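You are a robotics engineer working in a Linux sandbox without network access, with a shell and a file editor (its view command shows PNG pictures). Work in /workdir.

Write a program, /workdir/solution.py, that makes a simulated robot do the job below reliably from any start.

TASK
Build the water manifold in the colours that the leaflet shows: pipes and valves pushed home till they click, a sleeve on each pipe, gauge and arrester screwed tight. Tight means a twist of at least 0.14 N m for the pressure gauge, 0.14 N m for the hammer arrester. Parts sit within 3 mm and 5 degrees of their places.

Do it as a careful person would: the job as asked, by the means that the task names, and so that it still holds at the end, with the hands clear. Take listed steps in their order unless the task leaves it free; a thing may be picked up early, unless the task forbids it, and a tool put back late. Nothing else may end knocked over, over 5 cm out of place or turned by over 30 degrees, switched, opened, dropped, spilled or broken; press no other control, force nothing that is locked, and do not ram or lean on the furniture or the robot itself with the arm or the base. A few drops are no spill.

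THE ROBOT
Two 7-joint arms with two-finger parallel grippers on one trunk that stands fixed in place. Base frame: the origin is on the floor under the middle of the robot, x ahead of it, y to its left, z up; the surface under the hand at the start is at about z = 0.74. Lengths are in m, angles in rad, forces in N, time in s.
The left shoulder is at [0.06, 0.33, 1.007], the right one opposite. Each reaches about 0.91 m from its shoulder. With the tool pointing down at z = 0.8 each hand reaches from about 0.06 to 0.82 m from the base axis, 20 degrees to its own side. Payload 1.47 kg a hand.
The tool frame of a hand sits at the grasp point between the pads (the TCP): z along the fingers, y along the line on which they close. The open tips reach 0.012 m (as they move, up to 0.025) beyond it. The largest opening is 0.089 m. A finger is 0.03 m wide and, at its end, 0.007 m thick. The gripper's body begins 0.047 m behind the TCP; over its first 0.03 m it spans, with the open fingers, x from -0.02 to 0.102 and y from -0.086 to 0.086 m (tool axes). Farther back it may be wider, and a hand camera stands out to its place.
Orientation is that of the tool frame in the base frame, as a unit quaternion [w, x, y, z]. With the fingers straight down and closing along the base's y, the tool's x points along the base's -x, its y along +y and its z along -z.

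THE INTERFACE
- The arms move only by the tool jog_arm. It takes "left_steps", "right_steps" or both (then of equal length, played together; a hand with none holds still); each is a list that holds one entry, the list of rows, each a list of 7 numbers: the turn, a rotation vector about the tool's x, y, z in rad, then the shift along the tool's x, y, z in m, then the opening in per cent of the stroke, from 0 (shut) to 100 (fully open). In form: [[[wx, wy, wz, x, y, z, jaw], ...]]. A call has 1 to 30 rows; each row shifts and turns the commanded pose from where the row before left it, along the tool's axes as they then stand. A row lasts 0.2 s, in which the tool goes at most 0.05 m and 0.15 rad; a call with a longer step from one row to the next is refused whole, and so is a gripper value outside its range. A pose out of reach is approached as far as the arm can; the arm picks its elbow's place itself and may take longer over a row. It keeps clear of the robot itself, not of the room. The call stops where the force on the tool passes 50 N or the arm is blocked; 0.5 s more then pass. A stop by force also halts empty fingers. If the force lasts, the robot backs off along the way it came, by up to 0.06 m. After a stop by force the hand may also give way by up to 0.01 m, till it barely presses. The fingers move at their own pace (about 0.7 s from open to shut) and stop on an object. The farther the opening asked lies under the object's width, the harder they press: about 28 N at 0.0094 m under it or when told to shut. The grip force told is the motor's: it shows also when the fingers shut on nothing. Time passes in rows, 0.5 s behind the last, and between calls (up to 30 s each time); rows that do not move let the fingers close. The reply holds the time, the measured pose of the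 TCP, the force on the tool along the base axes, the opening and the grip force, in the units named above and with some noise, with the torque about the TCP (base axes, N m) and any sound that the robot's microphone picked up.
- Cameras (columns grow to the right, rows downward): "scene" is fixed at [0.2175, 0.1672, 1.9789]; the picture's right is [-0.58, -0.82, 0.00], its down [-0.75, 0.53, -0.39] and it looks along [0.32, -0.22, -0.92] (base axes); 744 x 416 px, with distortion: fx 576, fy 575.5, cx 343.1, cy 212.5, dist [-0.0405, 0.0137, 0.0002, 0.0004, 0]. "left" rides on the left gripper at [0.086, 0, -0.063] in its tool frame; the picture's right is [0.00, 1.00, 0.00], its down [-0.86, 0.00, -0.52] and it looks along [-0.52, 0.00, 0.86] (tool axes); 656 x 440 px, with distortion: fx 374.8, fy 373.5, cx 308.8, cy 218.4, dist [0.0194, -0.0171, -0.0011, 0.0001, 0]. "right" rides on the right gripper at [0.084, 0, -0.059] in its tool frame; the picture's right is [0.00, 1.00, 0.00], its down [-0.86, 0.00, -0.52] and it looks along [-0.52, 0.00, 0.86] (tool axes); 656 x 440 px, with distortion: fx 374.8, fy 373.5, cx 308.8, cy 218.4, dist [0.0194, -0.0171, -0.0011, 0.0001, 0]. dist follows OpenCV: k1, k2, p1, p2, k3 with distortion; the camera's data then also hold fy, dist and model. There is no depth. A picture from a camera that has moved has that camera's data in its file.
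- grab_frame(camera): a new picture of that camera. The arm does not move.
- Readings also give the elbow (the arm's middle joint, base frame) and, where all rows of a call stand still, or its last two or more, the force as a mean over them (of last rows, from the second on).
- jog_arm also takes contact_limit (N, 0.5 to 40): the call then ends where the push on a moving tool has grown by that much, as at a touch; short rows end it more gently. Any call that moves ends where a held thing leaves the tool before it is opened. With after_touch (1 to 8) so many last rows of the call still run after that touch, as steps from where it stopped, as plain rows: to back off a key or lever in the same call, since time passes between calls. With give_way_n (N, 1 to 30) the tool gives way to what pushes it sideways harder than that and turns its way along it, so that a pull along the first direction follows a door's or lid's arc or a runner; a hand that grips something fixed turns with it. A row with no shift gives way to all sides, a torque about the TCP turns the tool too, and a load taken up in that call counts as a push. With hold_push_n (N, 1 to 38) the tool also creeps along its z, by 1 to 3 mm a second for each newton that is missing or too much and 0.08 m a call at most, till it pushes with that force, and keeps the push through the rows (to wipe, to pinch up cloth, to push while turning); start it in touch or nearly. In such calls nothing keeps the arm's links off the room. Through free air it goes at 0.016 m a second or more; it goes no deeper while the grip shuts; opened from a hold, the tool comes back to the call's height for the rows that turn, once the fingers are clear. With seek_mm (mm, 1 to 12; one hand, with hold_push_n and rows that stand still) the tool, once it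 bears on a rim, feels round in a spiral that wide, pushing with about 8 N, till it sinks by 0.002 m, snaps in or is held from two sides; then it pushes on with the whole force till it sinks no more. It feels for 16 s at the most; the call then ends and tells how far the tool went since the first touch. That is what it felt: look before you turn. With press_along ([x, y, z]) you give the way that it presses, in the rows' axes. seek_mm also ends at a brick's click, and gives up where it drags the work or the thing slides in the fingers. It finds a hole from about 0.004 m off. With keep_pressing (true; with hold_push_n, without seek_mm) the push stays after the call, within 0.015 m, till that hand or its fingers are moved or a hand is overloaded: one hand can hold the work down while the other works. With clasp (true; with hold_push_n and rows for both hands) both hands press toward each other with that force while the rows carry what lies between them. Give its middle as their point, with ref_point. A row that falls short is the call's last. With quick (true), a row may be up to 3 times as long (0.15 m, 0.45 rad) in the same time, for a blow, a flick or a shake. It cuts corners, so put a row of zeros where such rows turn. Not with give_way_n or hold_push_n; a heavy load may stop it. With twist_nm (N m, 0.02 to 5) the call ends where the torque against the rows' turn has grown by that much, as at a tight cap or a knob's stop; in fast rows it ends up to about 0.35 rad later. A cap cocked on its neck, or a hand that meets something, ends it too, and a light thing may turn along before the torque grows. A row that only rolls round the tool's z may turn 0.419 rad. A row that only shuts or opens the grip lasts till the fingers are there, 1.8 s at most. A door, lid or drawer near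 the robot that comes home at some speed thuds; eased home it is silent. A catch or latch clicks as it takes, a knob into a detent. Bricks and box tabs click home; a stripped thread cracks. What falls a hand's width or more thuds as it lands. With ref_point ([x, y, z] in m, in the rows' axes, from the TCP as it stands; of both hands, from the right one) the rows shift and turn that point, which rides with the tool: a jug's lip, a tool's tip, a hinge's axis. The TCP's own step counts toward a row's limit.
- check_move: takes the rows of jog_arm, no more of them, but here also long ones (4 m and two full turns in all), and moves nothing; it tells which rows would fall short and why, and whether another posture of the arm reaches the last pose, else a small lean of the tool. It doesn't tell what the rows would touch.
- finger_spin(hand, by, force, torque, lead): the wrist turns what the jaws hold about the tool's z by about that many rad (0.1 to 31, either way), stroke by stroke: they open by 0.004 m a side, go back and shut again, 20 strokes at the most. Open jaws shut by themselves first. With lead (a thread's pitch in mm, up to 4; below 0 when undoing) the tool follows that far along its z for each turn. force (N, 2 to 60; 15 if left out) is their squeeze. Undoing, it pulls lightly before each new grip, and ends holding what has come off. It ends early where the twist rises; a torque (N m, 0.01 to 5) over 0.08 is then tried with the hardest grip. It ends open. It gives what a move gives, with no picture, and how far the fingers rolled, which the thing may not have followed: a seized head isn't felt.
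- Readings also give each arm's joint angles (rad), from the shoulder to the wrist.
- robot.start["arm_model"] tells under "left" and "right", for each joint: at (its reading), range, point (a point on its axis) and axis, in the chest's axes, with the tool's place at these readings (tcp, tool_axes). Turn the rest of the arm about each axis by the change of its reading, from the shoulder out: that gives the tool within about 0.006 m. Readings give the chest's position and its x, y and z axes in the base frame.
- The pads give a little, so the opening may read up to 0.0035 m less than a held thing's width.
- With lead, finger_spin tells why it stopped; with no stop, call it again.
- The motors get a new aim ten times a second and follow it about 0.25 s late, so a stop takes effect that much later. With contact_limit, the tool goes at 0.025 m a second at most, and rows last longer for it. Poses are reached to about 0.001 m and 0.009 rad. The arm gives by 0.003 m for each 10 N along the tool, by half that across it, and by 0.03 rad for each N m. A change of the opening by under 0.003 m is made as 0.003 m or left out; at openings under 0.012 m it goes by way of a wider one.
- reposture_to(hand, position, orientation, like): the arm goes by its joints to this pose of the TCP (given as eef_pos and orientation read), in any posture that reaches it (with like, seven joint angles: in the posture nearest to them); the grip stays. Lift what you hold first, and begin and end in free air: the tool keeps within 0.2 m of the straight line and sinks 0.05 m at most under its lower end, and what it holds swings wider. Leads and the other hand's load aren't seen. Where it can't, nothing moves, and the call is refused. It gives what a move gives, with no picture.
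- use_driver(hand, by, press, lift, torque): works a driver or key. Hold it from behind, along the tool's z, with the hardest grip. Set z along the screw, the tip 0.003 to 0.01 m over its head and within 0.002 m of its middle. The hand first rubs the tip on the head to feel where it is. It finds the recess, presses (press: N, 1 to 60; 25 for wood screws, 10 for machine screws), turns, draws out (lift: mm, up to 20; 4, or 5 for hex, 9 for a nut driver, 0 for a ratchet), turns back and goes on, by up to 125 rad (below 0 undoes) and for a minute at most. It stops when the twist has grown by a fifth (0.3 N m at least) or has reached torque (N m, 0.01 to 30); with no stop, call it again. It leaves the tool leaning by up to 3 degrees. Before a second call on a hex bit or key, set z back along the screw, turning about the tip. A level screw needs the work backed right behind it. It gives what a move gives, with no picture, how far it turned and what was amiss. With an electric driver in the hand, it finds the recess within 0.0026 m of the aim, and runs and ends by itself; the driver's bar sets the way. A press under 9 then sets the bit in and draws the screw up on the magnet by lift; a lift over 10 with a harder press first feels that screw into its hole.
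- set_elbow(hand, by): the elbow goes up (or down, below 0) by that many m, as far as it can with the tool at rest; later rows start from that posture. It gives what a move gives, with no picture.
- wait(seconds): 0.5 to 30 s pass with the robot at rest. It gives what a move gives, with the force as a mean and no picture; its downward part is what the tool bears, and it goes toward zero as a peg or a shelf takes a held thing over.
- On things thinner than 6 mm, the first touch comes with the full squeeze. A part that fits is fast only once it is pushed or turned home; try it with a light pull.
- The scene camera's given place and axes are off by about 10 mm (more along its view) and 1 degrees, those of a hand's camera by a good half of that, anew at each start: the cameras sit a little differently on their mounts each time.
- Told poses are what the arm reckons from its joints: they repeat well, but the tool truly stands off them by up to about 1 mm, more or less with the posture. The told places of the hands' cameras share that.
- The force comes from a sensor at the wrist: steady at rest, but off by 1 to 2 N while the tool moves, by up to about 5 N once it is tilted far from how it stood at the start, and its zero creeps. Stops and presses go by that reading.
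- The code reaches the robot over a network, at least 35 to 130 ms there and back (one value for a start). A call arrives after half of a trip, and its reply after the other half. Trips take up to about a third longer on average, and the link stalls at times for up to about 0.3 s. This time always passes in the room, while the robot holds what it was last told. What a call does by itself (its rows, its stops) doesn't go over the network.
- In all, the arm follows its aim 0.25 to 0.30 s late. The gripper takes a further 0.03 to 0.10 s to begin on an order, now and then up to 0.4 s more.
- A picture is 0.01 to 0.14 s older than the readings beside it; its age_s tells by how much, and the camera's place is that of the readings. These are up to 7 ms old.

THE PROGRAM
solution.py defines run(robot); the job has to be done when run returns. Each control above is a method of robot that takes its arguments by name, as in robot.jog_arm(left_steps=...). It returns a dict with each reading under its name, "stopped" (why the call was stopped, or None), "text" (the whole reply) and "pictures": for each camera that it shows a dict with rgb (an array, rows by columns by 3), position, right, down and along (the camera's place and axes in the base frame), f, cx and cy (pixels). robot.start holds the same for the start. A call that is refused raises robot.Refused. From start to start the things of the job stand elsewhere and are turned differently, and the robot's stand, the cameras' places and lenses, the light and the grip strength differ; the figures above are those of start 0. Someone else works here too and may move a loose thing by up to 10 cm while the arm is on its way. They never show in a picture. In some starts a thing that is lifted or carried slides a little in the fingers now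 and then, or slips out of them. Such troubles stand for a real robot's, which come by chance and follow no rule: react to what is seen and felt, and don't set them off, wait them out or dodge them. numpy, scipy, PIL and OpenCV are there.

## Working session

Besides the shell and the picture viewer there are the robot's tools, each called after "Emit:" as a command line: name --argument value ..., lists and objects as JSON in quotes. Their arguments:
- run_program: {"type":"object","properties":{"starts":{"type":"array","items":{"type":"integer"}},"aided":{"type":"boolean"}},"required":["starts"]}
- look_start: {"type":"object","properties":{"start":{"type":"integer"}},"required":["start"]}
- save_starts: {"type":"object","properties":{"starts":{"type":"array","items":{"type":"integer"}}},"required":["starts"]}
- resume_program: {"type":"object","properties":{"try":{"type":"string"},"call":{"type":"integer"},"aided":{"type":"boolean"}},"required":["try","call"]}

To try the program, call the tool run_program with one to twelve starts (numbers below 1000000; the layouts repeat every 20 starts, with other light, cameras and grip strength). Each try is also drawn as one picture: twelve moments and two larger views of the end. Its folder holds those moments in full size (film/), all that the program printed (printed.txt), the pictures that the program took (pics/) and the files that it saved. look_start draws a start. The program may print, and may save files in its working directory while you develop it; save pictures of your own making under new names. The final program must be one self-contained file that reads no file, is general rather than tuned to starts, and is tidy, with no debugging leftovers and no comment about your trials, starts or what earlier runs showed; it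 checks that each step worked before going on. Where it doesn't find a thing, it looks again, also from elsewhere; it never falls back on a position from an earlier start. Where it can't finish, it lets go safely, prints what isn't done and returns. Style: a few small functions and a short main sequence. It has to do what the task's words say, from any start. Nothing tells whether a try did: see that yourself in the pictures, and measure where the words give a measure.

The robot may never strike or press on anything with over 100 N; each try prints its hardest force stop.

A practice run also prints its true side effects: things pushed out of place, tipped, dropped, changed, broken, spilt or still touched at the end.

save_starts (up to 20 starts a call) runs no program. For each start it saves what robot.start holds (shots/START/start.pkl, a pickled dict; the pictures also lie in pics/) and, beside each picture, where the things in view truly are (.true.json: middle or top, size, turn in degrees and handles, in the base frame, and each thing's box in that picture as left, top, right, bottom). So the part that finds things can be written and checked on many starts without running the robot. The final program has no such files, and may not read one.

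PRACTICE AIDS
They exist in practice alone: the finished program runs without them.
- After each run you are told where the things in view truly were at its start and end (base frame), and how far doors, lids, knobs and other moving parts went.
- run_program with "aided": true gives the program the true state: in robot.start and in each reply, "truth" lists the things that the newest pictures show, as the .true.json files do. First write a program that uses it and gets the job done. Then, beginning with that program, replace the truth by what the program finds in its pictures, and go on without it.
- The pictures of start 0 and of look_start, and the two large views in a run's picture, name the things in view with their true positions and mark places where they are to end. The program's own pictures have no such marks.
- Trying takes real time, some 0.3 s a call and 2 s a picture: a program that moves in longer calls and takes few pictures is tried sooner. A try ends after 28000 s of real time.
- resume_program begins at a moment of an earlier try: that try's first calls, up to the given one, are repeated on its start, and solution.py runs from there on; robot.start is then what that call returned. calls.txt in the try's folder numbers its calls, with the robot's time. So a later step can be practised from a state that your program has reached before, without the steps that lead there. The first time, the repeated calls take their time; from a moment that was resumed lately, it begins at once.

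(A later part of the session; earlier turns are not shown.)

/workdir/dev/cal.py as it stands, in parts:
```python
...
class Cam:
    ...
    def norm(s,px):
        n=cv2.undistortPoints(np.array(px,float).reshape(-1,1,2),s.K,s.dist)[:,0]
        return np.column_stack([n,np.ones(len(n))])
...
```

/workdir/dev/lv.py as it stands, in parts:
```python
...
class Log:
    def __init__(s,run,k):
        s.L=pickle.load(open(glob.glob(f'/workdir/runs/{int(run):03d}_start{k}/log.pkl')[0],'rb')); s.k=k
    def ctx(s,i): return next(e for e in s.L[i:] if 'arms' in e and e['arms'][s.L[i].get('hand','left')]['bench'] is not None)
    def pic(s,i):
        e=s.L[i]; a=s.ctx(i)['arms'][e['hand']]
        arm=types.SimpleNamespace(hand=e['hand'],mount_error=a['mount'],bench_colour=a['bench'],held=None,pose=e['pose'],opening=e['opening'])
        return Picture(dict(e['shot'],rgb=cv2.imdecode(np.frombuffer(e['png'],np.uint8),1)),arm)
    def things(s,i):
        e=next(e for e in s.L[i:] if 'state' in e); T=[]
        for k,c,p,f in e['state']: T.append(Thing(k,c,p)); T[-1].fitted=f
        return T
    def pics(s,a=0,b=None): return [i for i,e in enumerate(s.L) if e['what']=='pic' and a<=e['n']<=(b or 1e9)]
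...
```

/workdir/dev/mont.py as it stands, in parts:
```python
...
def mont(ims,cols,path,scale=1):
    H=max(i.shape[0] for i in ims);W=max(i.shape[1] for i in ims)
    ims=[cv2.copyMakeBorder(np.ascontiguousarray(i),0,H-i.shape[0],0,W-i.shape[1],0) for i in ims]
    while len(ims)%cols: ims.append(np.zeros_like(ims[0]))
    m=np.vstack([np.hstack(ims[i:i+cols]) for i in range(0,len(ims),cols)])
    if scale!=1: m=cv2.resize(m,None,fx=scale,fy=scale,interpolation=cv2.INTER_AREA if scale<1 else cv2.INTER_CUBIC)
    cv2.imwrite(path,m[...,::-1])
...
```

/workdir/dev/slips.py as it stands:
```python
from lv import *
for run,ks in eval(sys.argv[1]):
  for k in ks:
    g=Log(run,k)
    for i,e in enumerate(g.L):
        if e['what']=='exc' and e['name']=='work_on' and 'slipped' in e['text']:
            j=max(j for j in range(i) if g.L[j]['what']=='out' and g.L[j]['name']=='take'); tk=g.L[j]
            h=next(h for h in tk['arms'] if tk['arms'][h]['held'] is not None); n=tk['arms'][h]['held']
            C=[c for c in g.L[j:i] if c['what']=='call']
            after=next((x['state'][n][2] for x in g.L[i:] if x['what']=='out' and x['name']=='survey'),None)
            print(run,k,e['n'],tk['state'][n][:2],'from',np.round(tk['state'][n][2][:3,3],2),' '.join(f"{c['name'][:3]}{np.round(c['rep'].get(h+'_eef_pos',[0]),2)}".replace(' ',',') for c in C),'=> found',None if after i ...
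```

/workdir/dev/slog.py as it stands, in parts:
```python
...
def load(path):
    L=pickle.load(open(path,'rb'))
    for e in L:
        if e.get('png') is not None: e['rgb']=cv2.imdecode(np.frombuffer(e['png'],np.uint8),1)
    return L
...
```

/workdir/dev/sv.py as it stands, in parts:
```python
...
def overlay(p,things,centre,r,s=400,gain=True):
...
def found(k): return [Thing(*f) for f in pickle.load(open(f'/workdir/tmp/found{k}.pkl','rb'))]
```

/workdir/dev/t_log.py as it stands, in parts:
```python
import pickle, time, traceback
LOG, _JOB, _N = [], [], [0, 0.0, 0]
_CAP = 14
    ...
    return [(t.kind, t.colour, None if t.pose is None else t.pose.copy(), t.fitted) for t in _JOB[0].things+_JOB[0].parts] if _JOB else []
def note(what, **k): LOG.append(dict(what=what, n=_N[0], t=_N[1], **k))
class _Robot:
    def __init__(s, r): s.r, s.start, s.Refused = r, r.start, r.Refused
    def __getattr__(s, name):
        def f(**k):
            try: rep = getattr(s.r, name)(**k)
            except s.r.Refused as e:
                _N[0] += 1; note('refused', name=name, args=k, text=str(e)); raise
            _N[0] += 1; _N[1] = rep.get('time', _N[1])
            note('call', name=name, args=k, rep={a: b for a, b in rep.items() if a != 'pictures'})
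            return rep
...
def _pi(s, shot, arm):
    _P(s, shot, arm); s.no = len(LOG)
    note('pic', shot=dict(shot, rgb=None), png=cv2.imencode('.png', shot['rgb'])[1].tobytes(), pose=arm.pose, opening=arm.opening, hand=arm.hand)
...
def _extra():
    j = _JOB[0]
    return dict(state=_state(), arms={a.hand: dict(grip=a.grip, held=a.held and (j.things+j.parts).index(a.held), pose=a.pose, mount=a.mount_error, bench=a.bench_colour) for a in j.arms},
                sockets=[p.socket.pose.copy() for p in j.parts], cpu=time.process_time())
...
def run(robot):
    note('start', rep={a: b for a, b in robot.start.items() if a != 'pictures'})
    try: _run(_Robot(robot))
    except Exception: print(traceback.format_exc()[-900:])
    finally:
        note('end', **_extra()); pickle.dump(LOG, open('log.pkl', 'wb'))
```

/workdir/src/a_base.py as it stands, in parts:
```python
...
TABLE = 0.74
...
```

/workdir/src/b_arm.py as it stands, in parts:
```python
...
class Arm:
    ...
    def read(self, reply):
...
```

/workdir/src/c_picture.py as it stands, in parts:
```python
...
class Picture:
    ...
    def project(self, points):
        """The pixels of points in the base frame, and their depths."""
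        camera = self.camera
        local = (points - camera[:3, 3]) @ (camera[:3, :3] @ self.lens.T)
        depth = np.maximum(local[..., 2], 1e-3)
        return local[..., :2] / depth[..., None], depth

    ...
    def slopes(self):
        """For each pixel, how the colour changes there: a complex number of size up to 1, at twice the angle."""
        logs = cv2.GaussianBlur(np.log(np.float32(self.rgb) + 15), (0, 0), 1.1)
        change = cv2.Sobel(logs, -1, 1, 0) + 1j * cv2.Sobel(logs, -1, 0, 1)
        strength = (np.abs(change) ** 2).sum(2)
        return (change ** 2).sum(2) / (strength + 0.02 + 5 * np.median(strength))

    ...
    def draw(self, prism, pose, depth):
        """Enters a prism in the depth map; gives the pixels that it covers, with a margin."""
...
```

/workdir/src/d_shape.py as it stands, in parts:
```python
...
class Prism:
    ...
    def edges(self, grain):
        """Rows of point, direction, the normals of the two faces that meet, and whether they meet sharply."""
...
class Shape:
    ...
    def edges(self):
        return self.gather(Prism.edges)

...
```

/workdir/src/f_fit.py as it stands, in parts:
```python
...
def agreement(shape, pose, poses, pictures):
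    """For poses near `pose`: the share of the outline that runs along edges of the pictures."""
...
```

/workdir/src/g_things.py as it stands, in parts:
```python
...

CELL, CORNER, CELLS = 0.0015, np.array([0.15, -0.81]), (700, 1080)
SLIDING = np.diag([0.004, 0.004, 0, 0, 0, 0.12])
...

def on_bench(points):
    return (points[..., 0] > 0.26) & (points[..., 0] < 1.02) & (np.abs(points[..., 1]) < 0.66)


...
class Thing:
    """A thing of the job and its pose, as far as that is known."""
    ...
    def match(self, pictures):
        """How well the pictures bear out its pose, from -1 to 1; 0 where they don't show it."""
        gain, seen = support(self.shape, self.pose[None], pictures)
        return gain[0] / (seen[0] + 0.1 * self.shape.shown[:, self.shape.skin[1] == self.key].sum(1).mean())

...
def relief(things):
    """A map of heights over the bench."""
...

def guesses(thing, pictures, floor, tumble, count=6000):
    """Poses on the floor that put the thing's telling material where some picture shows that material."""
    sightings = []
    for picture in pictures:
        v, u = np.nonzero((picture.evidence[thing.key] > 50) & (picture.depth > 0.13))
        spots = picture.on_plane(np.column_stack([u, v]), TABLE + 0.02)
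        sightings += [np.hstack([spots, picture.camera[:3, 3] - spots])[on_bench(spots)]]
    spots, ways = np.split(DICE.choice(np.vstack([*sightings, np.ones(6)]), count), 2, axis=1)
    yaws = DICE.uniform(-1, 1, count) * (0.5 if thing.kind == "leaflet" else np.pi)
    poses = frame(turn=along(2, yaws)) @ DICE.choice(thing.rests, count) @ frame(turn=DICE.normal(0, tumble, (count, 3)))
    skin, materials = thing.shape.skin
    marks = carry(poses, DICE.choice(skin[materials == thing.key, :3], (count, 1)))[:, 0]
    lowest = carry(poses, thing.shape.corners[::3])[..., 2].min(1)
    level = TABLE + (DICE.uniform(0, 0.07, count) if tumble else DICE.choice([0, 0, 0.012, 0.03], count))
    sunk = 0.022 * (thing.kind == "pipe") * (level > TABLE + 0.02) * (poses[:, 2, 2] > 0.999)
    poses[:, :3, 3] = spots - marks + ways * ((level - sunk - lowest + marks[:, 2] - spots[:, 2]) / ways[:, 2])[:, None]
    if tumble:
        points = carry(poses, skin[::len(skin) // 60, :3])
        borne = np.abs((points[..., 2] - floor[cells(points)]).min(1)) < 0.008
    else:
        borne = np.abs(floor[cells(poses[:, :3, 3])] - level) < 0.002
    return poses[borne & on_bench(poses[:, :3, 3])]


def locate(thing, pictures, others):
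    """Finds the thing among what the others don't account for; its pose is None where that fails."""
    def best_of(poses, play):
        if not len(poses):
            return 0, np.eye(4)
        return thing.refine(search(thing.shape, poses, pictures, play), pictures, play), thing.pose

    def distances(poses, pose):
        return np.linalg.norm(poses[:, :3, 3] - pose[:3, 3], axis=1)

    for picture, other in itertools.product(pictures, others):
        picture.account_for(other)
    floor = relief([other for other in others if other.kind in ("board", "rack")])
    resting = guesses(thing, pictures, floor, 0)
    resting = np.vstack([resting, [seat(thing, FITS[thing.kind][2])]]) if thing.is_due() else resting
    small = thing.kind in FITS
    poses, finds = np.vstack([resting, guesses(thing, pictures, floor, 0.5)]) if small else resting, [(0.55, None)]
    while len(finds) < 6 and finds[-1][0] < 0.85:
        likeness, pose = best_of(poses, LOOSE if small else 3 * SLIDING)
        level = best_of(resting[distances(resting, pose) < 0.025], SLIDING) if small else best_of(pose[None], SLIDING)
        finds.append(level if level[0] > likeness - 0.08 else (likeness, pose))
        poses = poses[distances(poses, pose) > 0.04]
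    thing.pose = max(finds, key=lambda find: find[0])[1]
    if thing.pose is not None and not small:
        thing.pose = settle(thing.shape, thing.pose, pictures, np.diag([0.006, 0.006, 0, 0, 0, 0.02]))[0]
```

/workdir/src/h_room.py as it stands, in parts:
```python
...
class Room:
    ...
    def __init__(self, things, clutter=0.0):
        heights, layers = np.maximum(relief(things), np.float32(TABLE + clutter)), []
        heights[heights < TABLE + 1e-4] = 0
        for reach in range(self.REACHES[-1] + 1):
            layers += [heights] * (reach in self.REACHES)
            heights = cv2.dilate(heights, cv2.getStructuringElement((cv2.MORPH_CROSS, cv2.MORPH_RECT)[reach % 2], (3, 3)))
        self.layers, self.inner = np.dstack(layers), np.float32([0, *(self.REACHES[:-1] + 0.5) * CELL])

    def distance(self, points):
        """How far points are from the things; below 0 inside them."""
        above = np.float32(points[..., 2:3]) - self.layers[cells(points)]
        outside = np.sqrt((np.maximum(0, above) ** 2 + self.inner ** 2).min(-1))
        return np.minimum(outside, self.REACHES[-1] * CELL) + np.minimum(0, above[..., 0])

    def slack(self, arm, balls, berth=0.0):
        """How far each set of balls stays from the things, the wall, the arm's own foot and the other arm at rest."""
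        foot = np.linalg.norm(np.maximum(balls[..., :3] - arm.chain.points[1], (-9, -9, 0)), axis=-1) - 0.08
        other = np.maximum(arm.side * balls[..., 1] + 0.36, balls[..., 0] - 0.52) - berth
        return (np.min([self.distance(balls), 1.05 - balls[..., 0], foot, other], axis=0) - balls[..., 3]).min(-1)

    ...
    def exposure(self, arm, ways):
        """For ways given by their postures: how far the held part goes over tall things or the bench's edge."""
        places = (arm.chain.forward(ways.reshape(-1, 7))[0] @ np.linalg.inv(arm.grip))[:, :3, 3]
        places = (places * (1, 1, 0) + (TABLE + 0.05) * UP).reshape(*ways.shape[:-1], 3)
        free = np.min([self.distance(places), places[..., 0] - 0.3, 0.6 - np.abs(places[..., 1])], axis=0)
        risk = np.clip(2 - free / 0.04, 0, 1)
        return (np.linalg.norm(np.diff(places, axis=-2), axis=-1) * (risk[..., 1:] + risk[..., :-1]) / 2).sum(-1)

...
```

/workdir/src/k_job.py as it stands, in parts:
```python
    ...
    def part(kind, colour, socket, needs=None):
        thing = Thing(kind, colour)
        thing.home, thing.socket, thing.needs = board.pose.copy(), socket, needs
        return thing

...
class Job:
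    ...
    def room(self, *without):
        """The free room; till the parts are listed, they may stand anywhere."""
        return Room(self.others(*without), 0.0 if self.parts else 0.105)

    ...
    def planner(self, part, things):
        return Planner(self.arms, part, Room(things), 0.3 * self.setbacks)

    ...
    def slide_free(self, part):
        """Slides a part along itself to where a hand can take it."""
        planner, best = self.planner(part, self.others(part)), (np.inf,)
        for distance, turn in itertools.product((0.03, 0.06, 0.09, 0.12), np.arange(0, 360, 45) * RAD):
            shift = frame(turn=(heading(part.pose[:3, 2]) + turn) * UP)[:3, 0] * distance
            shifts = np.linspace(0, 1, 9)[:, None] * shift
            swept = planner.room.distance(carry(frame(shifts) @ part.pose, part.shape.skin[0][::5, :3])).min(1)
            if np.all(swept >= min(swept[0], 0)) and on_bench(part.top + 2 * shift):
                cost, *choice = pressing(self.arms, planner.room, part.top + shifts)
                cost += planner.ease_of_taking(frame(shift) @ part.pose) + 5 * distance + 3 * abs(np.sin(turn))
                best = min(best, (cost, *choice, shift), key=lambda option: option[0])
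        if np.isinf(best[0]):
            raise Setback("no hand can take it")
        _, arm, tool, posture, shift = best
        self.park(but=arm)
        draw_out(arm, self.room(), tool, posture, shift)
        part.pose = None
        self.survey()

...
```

View /workdir/runs/017_start116/film.png

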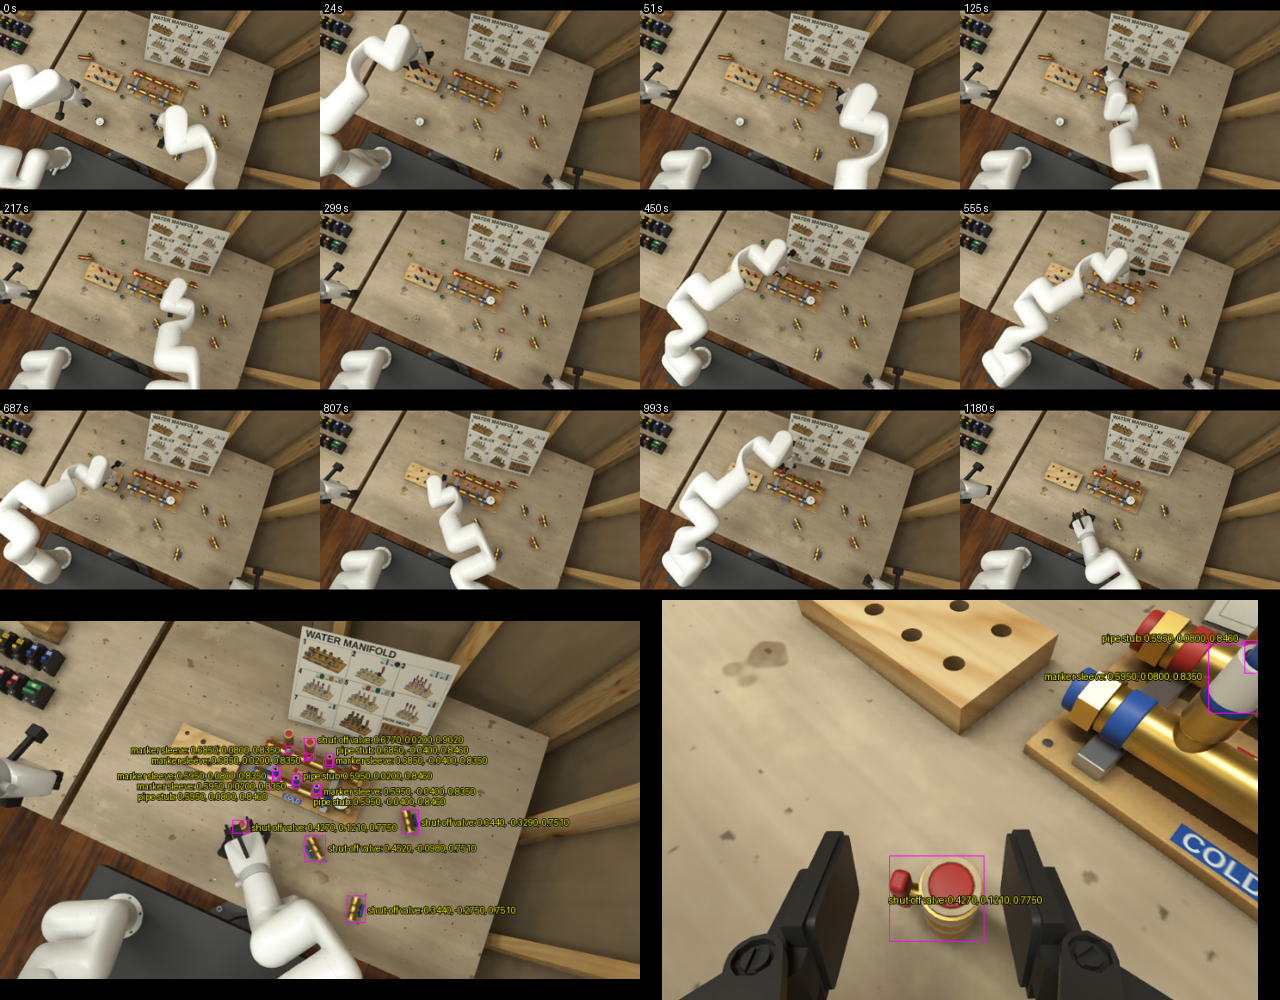

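View /workdir/tmp/m.png

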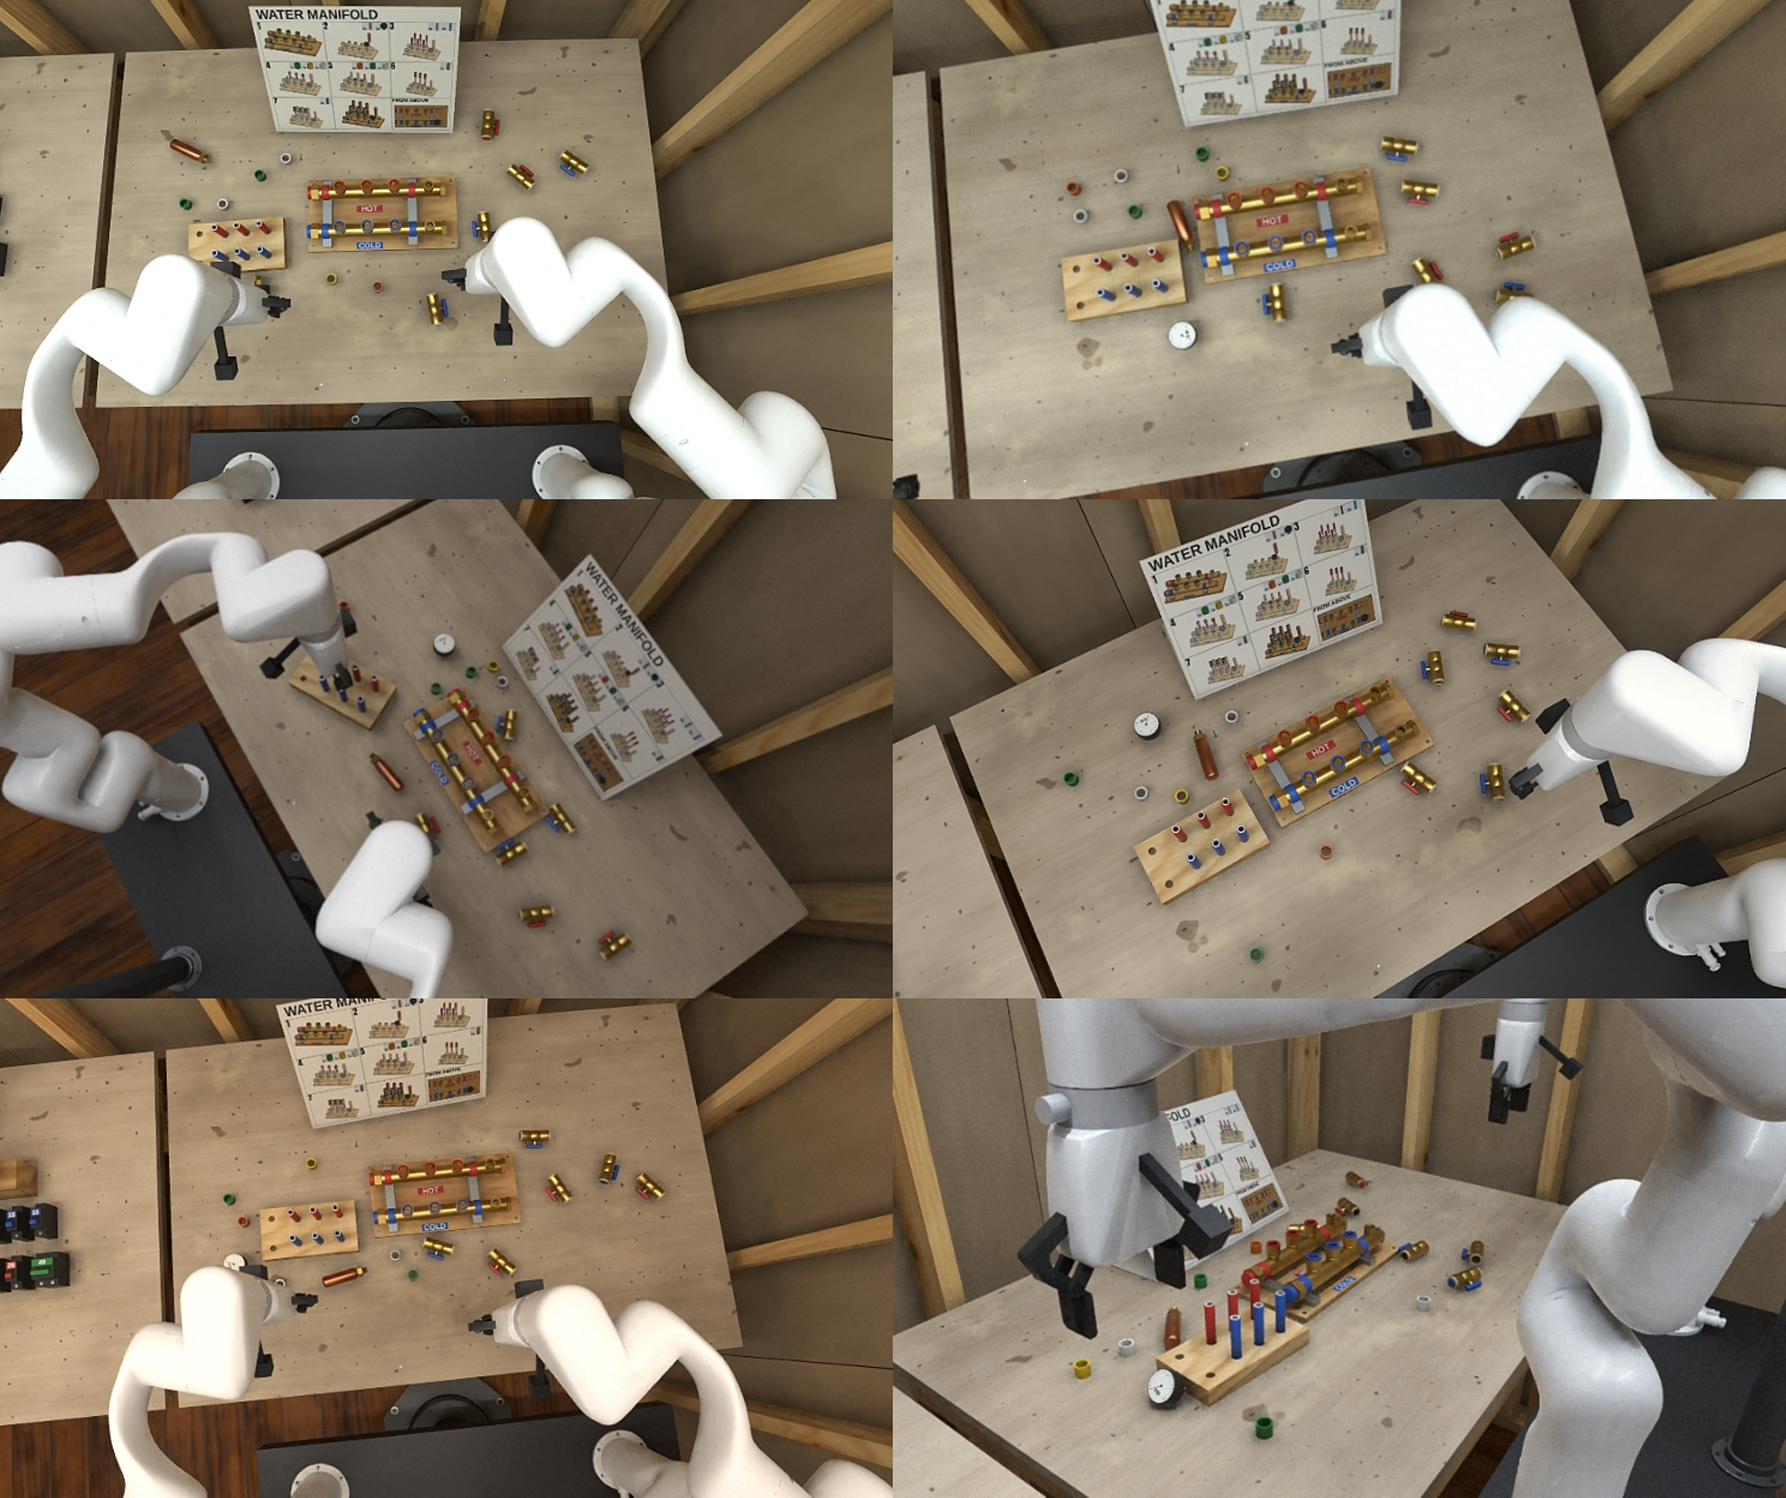

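```bash
cd /workdir
cd dev; cat > x.py <<'E'
from lv import *
g=Log(17,112)
i=next(i for i,e in enumerate(g.L) if e['what']=='in' and e['name']=='work_on')
T=g.things(i); G=T[3]; print(G.pose)
T2=g.things(next(i for i,e in enumerate(g.L) if e['what']=='in' and e['name']=='take' and e['n']>150)); print(T2[3].pose)
P=[g.pic(j) for j in g.pics(0,61)][:12]
ims=[]
for t in (G,T2[3]):
    print([round(t.match([p]),2) for p in P], t.match(P), agreement(t.shape,t.pose,t.pose[None],P))
    for p in P:
        px,d=p.project(t.pose[None,:3,3])
        if 0<px[0,0]<656 and 0<px[0,1]<440: ims.append(overlay(p,[(t.shape,t.pose)],t.pose[:3,3],.07,s=320))
mont(ims[:12],6,'/workdir/tmp/m.png',1)
E
python3 x.py; cat det.py
```

```text
[[-0.154  0.    -0.988  0.394]
 [-0.988 -0.     0.154 -0.625]
 [ 0.     1.     0.     0.765]
 [ 0.     0.     0.     1.   ]]
[[ 0.053  0.    -0.999  0.466]
 [-0.999  0.    -0.053  0.317]
 [ 0.     1.     0.     0.765]
 [ 0.     0.     0.     1.   ]]
[np.float64(0.0), np.float64(0.0), np.float64(0.0), np.float64(0.0), np.float64(0.0), np.float64(0.0), np.float64(0.68), np.float64(0.0), np.float64(0.0), np.float64(0.0), np.float64(0.0), np.float64(0.0)] 0.6784841648508783 [0.321]
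[np.float64(0.22), np.float64(0.42), np.float64(0.0), np.float64(0.47), np.float64(0.08), np.float64(0.29), np.float64(0.0), np.float64(0.0), np.float64(0.0), np.float64(0.0), np.float64(0.0), np.float64(0.0)] 0.2866607427498562 [0.702]
from sv import *
import sys
def es(t,P): return agreement(t.shape,t.pose,t.pose[None],P)[0] if t.pose is not None else -1
def tl(t): return np.degrees(np.arccos(t.pose[2,2].clip(-1,1)))
def detect(k):
    arms,P=pics(k); P=P[:12]; found=[]; out=[]
    for kind,col in [('board',None),('leaflet',None),('rack',None)]+[('pipe',c) for c in('red','blue') for _ in range(3)]+[('gauge',None),('arrester',None)]+[('valve',c) for c in('red','blue') for _ in range(3)]+[('sleeve',c) for c in('green','green','yellow','orange','white','white')]:
        t=Thing(kind,col); locate(t,P,found); found.append(t)
        if t.pose is None: out.append('MISSING '+kind); continue
        m=t.match(P)
        odd=np.abs(tl(t)-np.array([r[0] for r in KINDS[kind][2]])).min()>.1
        out.append(f'{kind[0]}{m*50+es(t,P)*100:.0f}'+(f'(t{tl(t):.0f})' if odd or (kind=='pipe' and tl(t)>1) else ''))
    out.append('| spur')
    for kind,col in [('gauge',None),('sleeve','orange'),('sleeve','white')]:
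        t=Thing(kind,col); locate(t,P,found)
        if t.pose is not None: out.append(f'{kind[0]}{(col or " ")[0]}{t.match(P)*100:.0f}/{es(t,P)*100:.0f}')
    err=[]
    for t in truth(k):
        c=np.array(t['centre']); d=[np.linalg.norm((f.pose@[-.0075*(f.kind=='valve'),0,0,1])[:3]-c) for f in found if f.kind in t['name'] and f.pose is not None]; err.append(min(d+[1])*1000)
    return found,P,' '.join(out),np.array(err)
if __name__=='__main__':
    for k in eval(sys.argv[1]):
        t0=time.time(); found,P,o,err=detect(k); print(k,o,'| err %.1f %.1f %.1f'%(err[:6].max(),err[6:12].max(),err[12:].max()),'%.0fs'%(time.time()-t0),flush=True)
        pickle.dump([(f.kind,f.colour,f.pose) for f in found],open(f'../tmp/found{k}.pkl','wb'))
```

View /workdir/tmp/m.png

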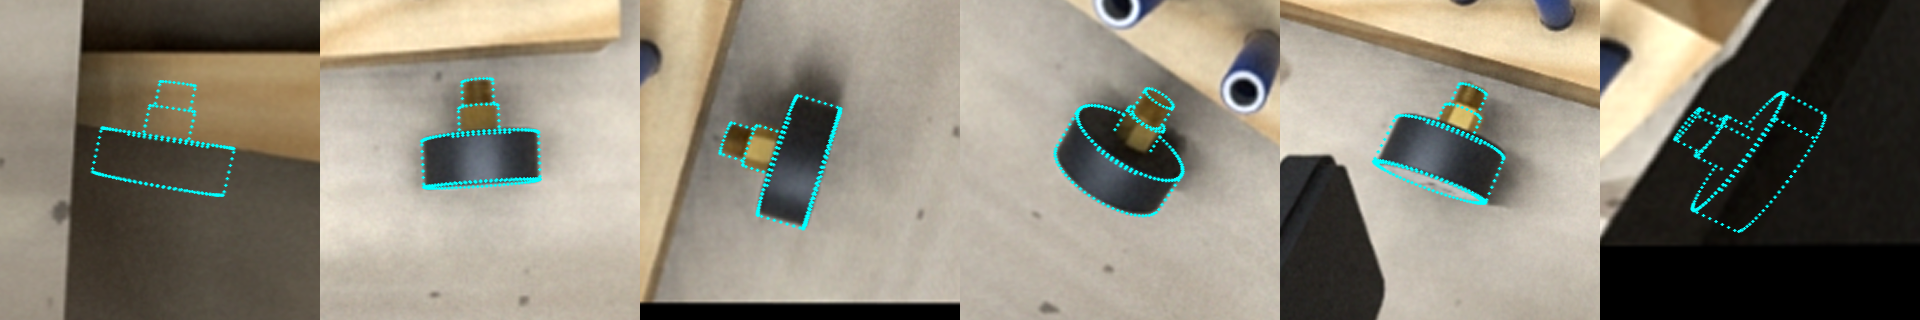

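```bash
cd /workdir; python3 - <<'E'
def sub(f,*pairs):
    s=open(f).read()
    for a,b in pairs:
        assert s.count(a)>=1,(f,a); s=s.replace(a,b)
    open(f,'w').write(s)
sub('src/g_things.py',
('''def on_bench(points):
    return (points[..., 0] > 0.26) & (points[..., 0] < 1.02) & (np.abs(points[..., 1]) < 0.66)
''','''def bench_middle(things):
    """The board is screwed to the middle of the bench; till it is found, that is taken to be straight ahead."""
    boards = [thing.pose[:2, 3] for thing in things if thing.kind == "board" and thing.pose is not None]
    return boards[0] if boards else np.array([0.64, 0.0])


def inset(points, middle):
    """How far points lie within the bench's edges."""
    return (BENCH - np.abs(points[..., :2] - middle)).min(-1)
'''),
('CELL, CORNER, CELLS =','BENCH = np.array([0.43, 0.64])\nCELL, CORNER, CELLS ='),
('def guesses(thing, pictures, floor, tumble, count=6000):','def guesses(thing, pictures, others, tumble, count=6000):'),
('''    sightings = []
''','''    floor = relief([other for other in others if other.kind in ("board", "rack")])
    middle, sightings = bench_middle(others), []
'''),
('[on_bench(spots)]]','[inset(spots, middle) > 0.02]]'),
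('borne & on_bench(poses[:, :3, 3])','borne & (inset(poses[:, :3, 3], middle) > 0.03)'),
('''    floor = relief([other for other in others if other.kind in ("board", "rack")])
    resting = guesses(thing, pictures, floor, 0)''','''    resting = guesses(thing, pictures, others, 0)'''),
('guesses(thing, pictures, floor, 0.5)','guesses(thing, pictures, others, 0.5)'),
('Poses on the floor that put','Poses on bench, board or rack that put'))
sub('src/h_room.py',
('''        heights, layers = np.maximum(relief(things), np.float32(TABLE + clutter)), []
''','''        heights, layers = np.maximum(relief(things), np.float32(TABLE + clutter)), []
'''),
('layers += [heights] * (reach in self.REACHES)','layers += [np.float16(heights)] if reach in self.REACHES else []'),
('''np.float32([0, *(self.REACHES[:-1] + 0.5) * CELL])
''','''np.float32([0, *(self.REACHES[:-1] + 0.5) * CELL])
        self.middle = bench_middle(things)
'''),
('from the things, the wall, the arm','from the things, the walls, the arm'),
('''        return (np.min([self.distance(balls), 1.05 - balls[..., 0], foot, other], axis=0) - balls[..., 3]).min(-1)''',
'''        walls = (BENCH + (self.middle - balls[..., :2]) * (1, -1)).min(-1)
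        return (np.min([self.distance(balls), walls, foot, other], axis=0) - balls[..., 3]).min(-1)'''),
('''        free = np.min([self.distance(places), places[..., 0] - 0.3, 0.6 - np.abs(places[..., 1])], axis=0)
        risk = np.clip(2 - free / 0.04, 0, 1)''','''        risk = np.clip(2 - np.minimum(self.distance(places), inset(places, self.middle) - 0.08) / 0.04, 0, 1)'''))
sub('src/k_job.py',('on_bench(part.top + 2 * shift)','inset(part.top + shift, planner.room.middle) > 0.1'))
sub('src/c_picture.py',('return (change ** 2).sum(2) / (strength + 0.02 + 5 * np.median(strength))','return np.complex64((change ** 2).sum(2) / (strength + 0.02 + 5 * np.median(strength)))'))
sub('dev/t_log.py',('LOG, _JOB, _N = [], [], [0, 0.0, 0]','_JOB, _N, _F = [], [0, 0.0, 0, 0], []'),
('def note(what, **k): LOG.append(dict(what=what, n=_N[0], t=_N[1], **k))','''def note(what, **k):
    if not _F: _F.append(open('log.pkl', 'wb'))
    pickle.dump(dict(what=what, n=_N[0], t=_N[1], **k), _F[0]); _F[0].flush(); _N[3] += 1'''),
('s.no = len(LOG)','s.no = _N[3]'),
("note('end', **_extra()); pickle.dump(LOG, open('log.pkl', 'wb'))","note('end', rss=resource.getrusage(0).ru_maxrss, **_extra()); _F[0].close()"),
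('import pickle, time, traceback','import pickle, resource, time, traceback'))
sub('dev/lv.py',("""        s.L=pickle.load(open(glob.glob(f'/workdir/runs/{int(run):03d}_start{k}/log.pkl')[0],'rb')); s.k=k
""","""        f=open(f'/workdir/runs/{int(run):03d}_start{k}/log.pkl','rb'); s.L=pickle.load(f); s.k=k
        if isinstance(s.L,dict):
            s.L=[s.L]
            try:
                while True: s.L.append(pickle.load(f))
            except (EOFError,pickle.UnpicklingError): pass
"""))
E
grep -n on_bench src/*.py dev/*.py; ls -la runs/017_start110/log.pkl
cd dev; cat > redet.py <<'E'
"""first survey of logged runs, detected anew: redet.py RUN [starts]"""
from lv import *
import resource
for k in eval(sys.argv[2]):
    g=Log(sys.argv[1],k); P=[g.pic(j) for j in g.pics()[:12]]; tr=g.L[0]['rep'].get('truth'); del g; found=[]; out=[]; t0=time.time()
    for kind,col in [('board',None),('leaflet',None),('rack',None)]+[('pipe',c) for c in('red','blue') for _ in range(3)]+[('gauge',None),('arrester',None)]+[('valve',c) for c in('red','blue') for _ in range(3)]+[('sleeve',c) for c in('green','green','yellow','orange','white','white')]:
        t=Thing(kind,col); locate(t,P,[f for f in found if f.pose is not None]); found.append(t)
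        out.append('MISSING '+kind if t.pose is None else f'{kind[0]}{t.match(P)*100:.0f}/{agreement(t.shape,t.pose,t.pose[None],P)[0]*100:.0f}')
    out.append('| spur')
    for kind,col in [('gauge',None),('arrester',None),('valve','red'),('pipe','red'),('sleeve','orange'),('sleeve','white')]:
        t=Thing(kind,col); locate(t,P,found)
        if t.pose is not None: out.append(f'{kind[0]}{(col or " ")[0]}{t.match(P)*100:.0f}/{agreement(t.shape,t.pose,t.pose[None],P)[0]*100:.0f}{t.pose[:3,3]}')
    err=[min(np.linalg.norm((f.pose@[-.0075*(f.kind=='valve'),0,0,1])[:3]-t['centre']) for f in found if f.kind in t['name'] and f.pose is not None)*1000 for t in tr or []]
    print(k,' '.join(out),'err %.1f'%max(err+[0]),'%.0fs'%(time.time()-t0),resource.getrusage(0).ru_maxrss//1000,flush=True)
E
export OMP_NUM_THREADS=1; (python3 redet.py 17 "[110,111,112,113,114]" > ../tmp/k0.txt &  python3 redet.py 17 "[115,117,118,119]" > ../tmp/k1.txt; wait); cat ../tmp/k0.txt ../tmp/k1.txt
```

```text
-rw-r--r-- 1 agent agent 111022475 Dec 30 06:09 runs/017_start110/log.pkl
110 b49/60 l90/44 r56/83 p59/83 p52/84 p58/83 p50/84 p54/86 p53/86 g81/82 a87/66 v69/59 v66/59 v62/53 v62/58 v79/57 v70/65 s83/83 s78/80 s49/87 s71/81 s75/80 s72/72 | spur g 60/27[ 0.229 -0.208  0.798] a 74/27[ 0.227 -0.469  0.813] so27/74[ 0.607 -0.071  0.75 ] err 6.7 88s 469
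111 b49/65 l88/54 r56/81 p47/81 p51/85 p44/84 p53/84 p43/84 p46/86 g76/80 a81/66 v66/58 v60/57 v58/65 v69/55 v77/70 v64/59 s73/84 s76/77 s49/88 s46/83 s73/76 s69/80 | spur so25/71[ 0.607 -0.122  0.763] err 2.6 75s 538
112 b53/65 l89/55 r55/82 p45/73 p43/81 p47/81 p49/77 p47/84 p41/82 g30/70 a83/68 v72/69 v56/60 v77/72 v72/56 v65/58 v72/60 s80/82 s66/79 s52/89 s70/77 s72/72 s58/80 | spur g 44/36[0.229 0.199 0.785] so15/68[0.607 0.098 0.759] err 2.3 79s 579
113 b52/66 l89/45 r51/82 p44/82 p47/86 p47/83 p55/83 p46/85 p40/85 g81/81 a87/68 v62/62 v77/63 v75/67 v73/55 v70/59 v67/65 s81/81 s73/81 s70/85 s58/86 s69/72 s80/82 | spur g 40/35[0.232 0.198 0.787] so21/76[ 0.606 -0.122  0.752] err 2.4 76s 583
114 b54/62 l82/50 r54/83 p52/80 p43/83 p49/82 p50/84 p45/86 p33/82 g73/84 a85/64 v64/60 v69/62 v59/57 v65/54 v64/57 v76/56 s82/84 s80/77 s77/83 s76/82 s76/77 s77/81 | spur so34/46[ 0.606 -0.062  0.759] err 3.3 84s 586
115 b55/66 l89/51 r48/80 p50/83 p45/83 p34/81 p48/86 p44/87 p49/86 g77/83 a88/70 v74/65 v76/64 v62/63 v72/55 v69/60 v67/57 s73/84 s84/83 s83/83 s78/82 s75/77 s69/79 | spur err 3.0 97s 433
117 b51/66 l90/56 r56/84 p51/84 p47/82 p55/80 p44/82 p48/82 p40/79 g80/83 a85/67 v61/57 v53/54 v61/48 v77/60 v61/62 v62/53 s71/85 s78/81 s69/88 s58/85 s66/73 s72/81 | spur a 72/21[0.23  0.462 0.814] so16/66[ 0.607 -0.054  0.763] err 1.8 93s 567
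118 b47/62 l89/48 r55/81 p47/86 p43/83 p44/87 p55/83 p45/80 p45/83 g77/78 a86/65 v57/54 v59/53 v47/56 v70/57 v74/64 v65/58 s72/82 s75/80 s85/83 s76/82 s59/81 s70/73 | spur so17/49[ 0.605 -0.164  0.762] err 2.6 113s 582
119 b51/64 l87/55 r60/82 p56/81 p41/88 p43/86 p64/86 p57/87 p49/84 g83/75 a82/66 v67/60 v73/68 v52/58 v67/55 v60/51 v57/52 s94/84 s66/85 s73/86 s85/80 s62/75 s80/84 | spur a 76/23[0.231 0.462 0.809] so19/58[ 0.607 -0.112  0.758] err 2.5 102s 582
```

```bash
cd /workdir; sed -i 's|lowest = carry(poses, thing.shape.corners\[::3\])\[..., 2\].min(1)|lowest = (poses[:, 2, :3] @ thing.shape.corners[::3].T).min(1)|' src/g_things.py; cd dev; python3 lv.py 17 110 | head -12 | cut -c1-170; python3 lv.py 17 115 | grep -B4 -A3 "EXC take"| cut -c1-170; python3 slips.py "[(17,[110,113,118])]"
```

```text
57    read_leaflet {'red': ['white', 'yellow', 'green'], 'blue': ['white', 'green', 'orange']}
57 ===== ['white sleeve', False]
57 -- white sleeve left stop [ 0.37  -0.065  0.75 ] z1.0 cost 2.9 w 23.0 op 39.0 grip [ 1.  3. 18.] [-0.04 -0.17 -0.98]
81 ===== ['gauge']
81 -- gauge left stop [ 0.48  -0.125  0.774] z1.0 cost 1.3 w 50.0 op 66.0 grip [-1. -2. 13.] [ 0.04  0.17 -0.98]
100 -- gauge right final cost 0.0 w 50.0 op 66.0 grip [ 0. -0. 14.] [ 0.  0. -1.]
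117   EXC work_on Setback('it does not go into its socket')
175 ===== ['gauge']
175 -- gauge right final cost 0.1 w 50.0 op 66.0 grip [ 0. -0. 14.] [ 0.  0. -1.]
195    screw_tight True
198 ===== ['arrester']
198 -- arrester left stop [0.41  0.355 0.753] z0.0 cost 5.7 w 22.4 op 29.4 grip [ -0.  20. -53.] [ 0.   -0.87  0.5 ]
60    read_leaflet {'red': ['white', 'yellow', 'green'], 'blue': ['white', 'green', 'orange']}
60 ===== ['blue valve', False]
60 -- blue valve left stop [ 0.43  -0.145  0.754] z-0.0 cost 6.9 w 40.9 op 47.9 grip [ -2. -18.  22.] [-0.26  0.9   0.34]
66   EXC take Setback('the fingers met something')
66   EXC work_on Setback('the fingers met something')
111 ===== ['blue valve', False]
111 -- blue valve left stop [0.36  0.115 0.754] z-0.0 cost 7.6 w 40.9 op 47.9 grip [ -2. -18.  22.] [-0.26  0.9   0.34]
119   EXC take Setback('the fingers met something')
119   EXC work_on Setback('the fingers met something')
166 ===== ['blue valve', False]
166 -- blue valve NO MOVE
17 110 649 ('valve', 'red') from [0.43 0.07 0.78] jog[0.43,0.07,0.86] rep[0.55,0.04,1.,,] => found [ 0.47 -0.01  0.75]
17 110 729 ('valve', 'red') from [ 0.43 -0.06  0.75] jog[,0.43,-0.08,,0.83] rep[,0.43,-0.08,,0.87] rep[0.37,0.02,0.93] => found [0.53 0.11 0.75]
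17 110 870 ('valve', 'red') from [ 0.51 -0.4   0.75] jog[,0.53,-0.39,,0.83] rep[,0.53,-0.39,,0.91] rep[,0.53,-0.39,,0.91] => found [ 0.67 -0.3   0.75]
17 110 1130 ('valve', 'blue') from [0.43 0.06 0.78] jog[0.43,0.06,0.86] rep[0.5,,0.04,1.,,] => found [0.38 0.14 0.75]
17 110 1287 ('valve', 'blue') from [0.43 0.06 0.78] jog[0.43,0.06,0.86] => found [0.34 0.02 0.75]
17 110 1455 ('valve', 'blue') from [0.43 0.06 0.78] jog[0.43,0.06,0.86] rep[,0.43,-0.1,,,1.,,] => found [0.33 0.24 0.75]
17 113 221 ('pipe', 'red') from [0.61 0.28 0.79] jog[0.61,0.28,0.88] rep[0.61,0.28,0.92] rep[0.66,0.17,1.05] => found [0.47 0.29 0.75]
17 113 309 ('pipe', 'red') from [0.43 0.08 0.75] jog[0.43,0.09,0.83] rep[0.43,0.09,0.87] rep[0.43,0.06,0.89] rep[0.37,0.,,,0.9,] jog[0.39,0.02,0.9,] jog[0.4,,0.04,0.9,] => found [0.42 0.14 0.75]
17 113 462 ('valve', 'blue') from [ 0.38 -0.11  0.78] jog[,0.38,-0.11,,0.86] => found [ 0.39 -0.11  0.78]
17 113 1001 ('valve', 'red') from [ 0.43 -0.23  0.78] jog[,0.43,-0.23,,0.86] rep[,0.58,-0.3,,,1.08] rep[,0.64,-0.15,,1.03] => found [ 0.51 -0.36  0.75]
17 118 532 ('valve', 'red') from [ 0.43 -0.    0.78] jog[,0.43,-0.,,,,0.86] => found [ 0.42 -0.    0.78]
```

```bash
cd /workdir/dev; python3 lv.py 17 110 100 122 | cut -c1-260; python3 lv.py 17 115 60 67 | cut -c1-200;  python3 lv.py 17 115 112 120 | cut -c1-200; python3 lv.py 17 115 | sed -n 10,24p | cut -c1-170; cat > x.py <<'E'
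from lv import *
ims=[]
for k,a,b in ((110,100,104),(110,108,117),(110,183,190),(115,60,66),(115,112,119),(115,166,215)):
    g=Log(17,k); i=g.pics(a,b)[-1 if a!=166 else 1]; p=g.pic(i); ims.append(draw(p,g.things(i+2)))
mont(ims,3,'/workdir/tmp/m.png',1)
E
python3 x.py
```

```text
100   PIC 177
100     settle 0.90 [-0.4  0.2  0. ]
100    confirm 0.00037782178581735604
100 -- gauge right final cost 0.0 w 50.0 op 66.0 grip [ 0. -0. 14.] [ 0.  0. -1.]
101 205s l rep   [ 537.5  264.2 1034.9] y159 l12 F [-0. -0.  0.] o88.8 
102 207s l rep   [ 330.2  480.4 1100.3] y-180 l17 F [-0.  0.  0.] o88.8 
103 209s r rep   [ 479.8 -125.8  847.6] y-135 l0 F [-0.  1.  0.] o88.8 
104 211s r jog 1r [0. 0. 0.]  [ 479.5 -124.5  847.5] y-135 l0 F [0. 0. 0.] o88.8 
105   PIC 189
105     settle 0.91 [-0.5 -1.7  0. ]
105    confirm 0.001749590363088832
106 213s r jog 5r [-1.6  0.9  0. ]  [ 479.5 -127.1  847.7] y-135 l-0 F [-0.  1.  0.] o66.0 
107 216s r jog 12r [ 0.  0. 60.] {'contact_limit': 4} [ 479.3 -126.9  787.5] y-135 l-0 F [-0.  1.  0.] o66.0 
108 218s r jog 1r [0. 0. 0.]  [ 479.  -126.9  787.5] y-135 l-0 F [-0.  0.  0.] o49.2 
109 219s r jog 4r [ -0.3  -0.1 -59.9]  [ 478.8 -127.3  847.3] y-135 l-0 F [-0.  0. -1.] o49.2 
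110 221s r rep   [ 523.4 -144.8  941.6] y-155 l3 F [-1.  0. -0.] o49.2 
111 222s r rep   [ 566.7 -167.1  873.7] y-175 l-0 F [-1.  0. -1.] o49.2 
112 223s r jog 1r [0. 0. 0.]  [ 566.3 -167.3  873.6] y-175 l-0 F [-0.  0. -1.] o49.2 
113   PIC 205
113     settle 0.79 [-0.4  0.1  2.6]
113     settle 0.81 [1.  0.3 3.7]
113     settle 0.67 [-2.8 -0.8  0. ]
114 224s r rep   [ 593.3 -165.7  878.7] y-175 l-0 F [-1.  0. -1.] o49.2 
115 226s r jog 4r [ 0.1  0.  15.7] {'contact_limit': 4} [ 593.2 -165.6  863.2] y-175 l-0 F [-0.  1. -0.] o49.2 
116 228s r jog 11r [ 0.  0. 12.] {'contact_limit': 3} [ 593.  -165.3  856.6] y-175 l-0 F [-1.  0. -0.] o49.2 stopped in row 9 (right hand): the force on the tool changed by as much as was asked; the commanded pose now lies on the row's line, as far along as th
117 246s r jog 3r [0. 0. 0.] {'hold_push_n': 8, 'seek_mm': 4} [ 592.4 -165.7  853.9] y-175 l1 F [-2.  0.  8.] o49.2 the right tool went since the first touch: [-0.0004, -0.0002, -0.0007]
117   EXC work_on Setback('it does not go into its socket')
118 246s l jog 1r [ 0.3 -0.4 -0.2]  [ 330.   480.4 1100.2] y-180 l17 F [-0. -0.  0.] o88.8 
119 248s r jog 2r [  0.5   0.2 -20. ]  [ 590.2 -166.2  867.6] y-175 l1 F [-1.  0. -1.] o49.2 
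120 249s r jog 1r [ -1.9   0.5 -13.7]  [ 588.5 -167.3  881.2] y-174 l1 F [ 0.  1. -1.] o49.2 
121 250s r rep   [522.9 -44.3 905.4] y-155 l2 F [-0.  0. -0.] o49.2 
122 251s r rep   [429.6  55.9 850.4] y-135 l-0 F [-0.  1. -1.] o49.2 
60   PIC 94
60    read_leaflet {'red': ['white', 'yellow', 'green'], 'blue': ['white', 'green', 'orange']}
60 ===== ['blue valve', False]
60 -- blue valve left stop [ 0.43  -0.145  0.754] z-0.0 cost 6.9 w 40.9 op 47.9 grip [ -2. -18.  22.] [-0.26  0.9   0.34]
61 131s l rep   [801.8  90.6 979.3] y-173 l35 F [-0. -0. -0.] o88.7 
62 132s l rep   [768.3  99.5 839.3] y-132 l20 F [-0.  0.  0.] o88.7 
63 133s l jog 1r [0. 0. 0.]  [768.3  98.3 839.1] y-132 l20 F [-0.  0.  0.] o88.7 
64   PIC 104
64     settle 0.59 [-1.1  0.6  0. ]
64    confirm 0.0012542359294126504
65 136s l jog 5r [-0.3 -1.3 -0.1]  [766.7  98.7 839.1] y-131 l20 F [-0.  0.  0.] o47.1 
66 139s l jog 14r [-23.9   0.   65.8] {'contact_limit': 4} [766.8  99.4 779. ] y-132 l20 F [ 2. -0.  1.] o47.1 stopped in row 14 (left hand): the force on the tool changed by as much as was asked; the
66   EXC take Setback('the fingers met something')
66   EXC work_on Setback('the fingers met something')
67 140s l jog 4r [ 20.5   0.  -56.4]  [766.9  99.4 838.6] y-131 l20 F [-0.  0.  0.] o47.1 
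112 208s r rep   [ 445.4 -400.8 1102.2] y150 l5 F [-0.  0.  0.] o88.7 
113 210s r rep   [ 330.  -480.  1099.8] y180 l17 F [0. 0. 0.] o88.7 
114 212s l rep   [ 627.6  414.7 1080.3] y-152 l11 F [-0.  0.  0.] o88.7 
115 214s l rep   [768.5  99.6 829. ] y-132 l20 F [-0.  0. -0.] o88.7 
116 214s l jog 1r [0. 0. 0.]  [768.8  99.3 828.9] y-132 l20 F [-0.  0.  0.] o88.7 
117   PIC 182
117     settle 0.61 [-1.2 -0.1  0. ]
117    confirm 0.0015563968655106786
118 216s l jog 5r [-0.9 -1.1 -0.3]  [767.2  99.6 828.9] y-132 l20 F [0. 0. 0.] o48.5 
119 220s l jog 13r [-20.5   0.   56.4] {'contact_limit': 4} [767.   99.4 777.4] y-132 l20 F [ 2. -1. -1.] o47.7 stopped in row 13 (left hand): the force on the tool changed by as much as was asked; th
119   EXC take Setback('the fingers met something')
119   EXC work_on Setback('the fingers met something')
120 221s l jog 4r [ 20.4  -0.1 -56.4]  [767.1  99.  838.4] y-132 l20 F [-0.  0. -0.] o48.5 
166 ===== ['blue valve', False]
166 -- blue valve NO MOVE
225 -- blue valve NO MOVE
277 -- blue valve NO MOVE
329 -- blue valve left stop [ 0.37  -0.005  0.754] z0.0 cost 6.9 w 70.4 op 86.4 grip [-2. -9.  0.] [0.2  0.98 0.  ]
351 ===== ['gauge']
351 -- gauge left final cost 0.1 w 50.0 op 66.0 grip [-0.  0. 14.] [ 0. -0. -1.]
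369    screw_tight True
372 ===== ['arrester']
372 -- arrester right stop [ 0.43  -0.365  0.792] z1.0 cost 2.2 w 26.0 op 42.0 grip [-0. 17. 16.] [ 0.   -0.71 -0.71]
394 -- arrester right final cost 0.1 w 26.0 op 42.0 grip [-0.  0. 48.] [ 0.  0. -1.]
411    screw_tight True
414 ===== ['red pipe']
414 -- red pipe left final cost 0.3 w 16.0 op 32.0 grip [-3. -1. 36.] [ 0.17  0.04 -0.98]
448    finish None
```

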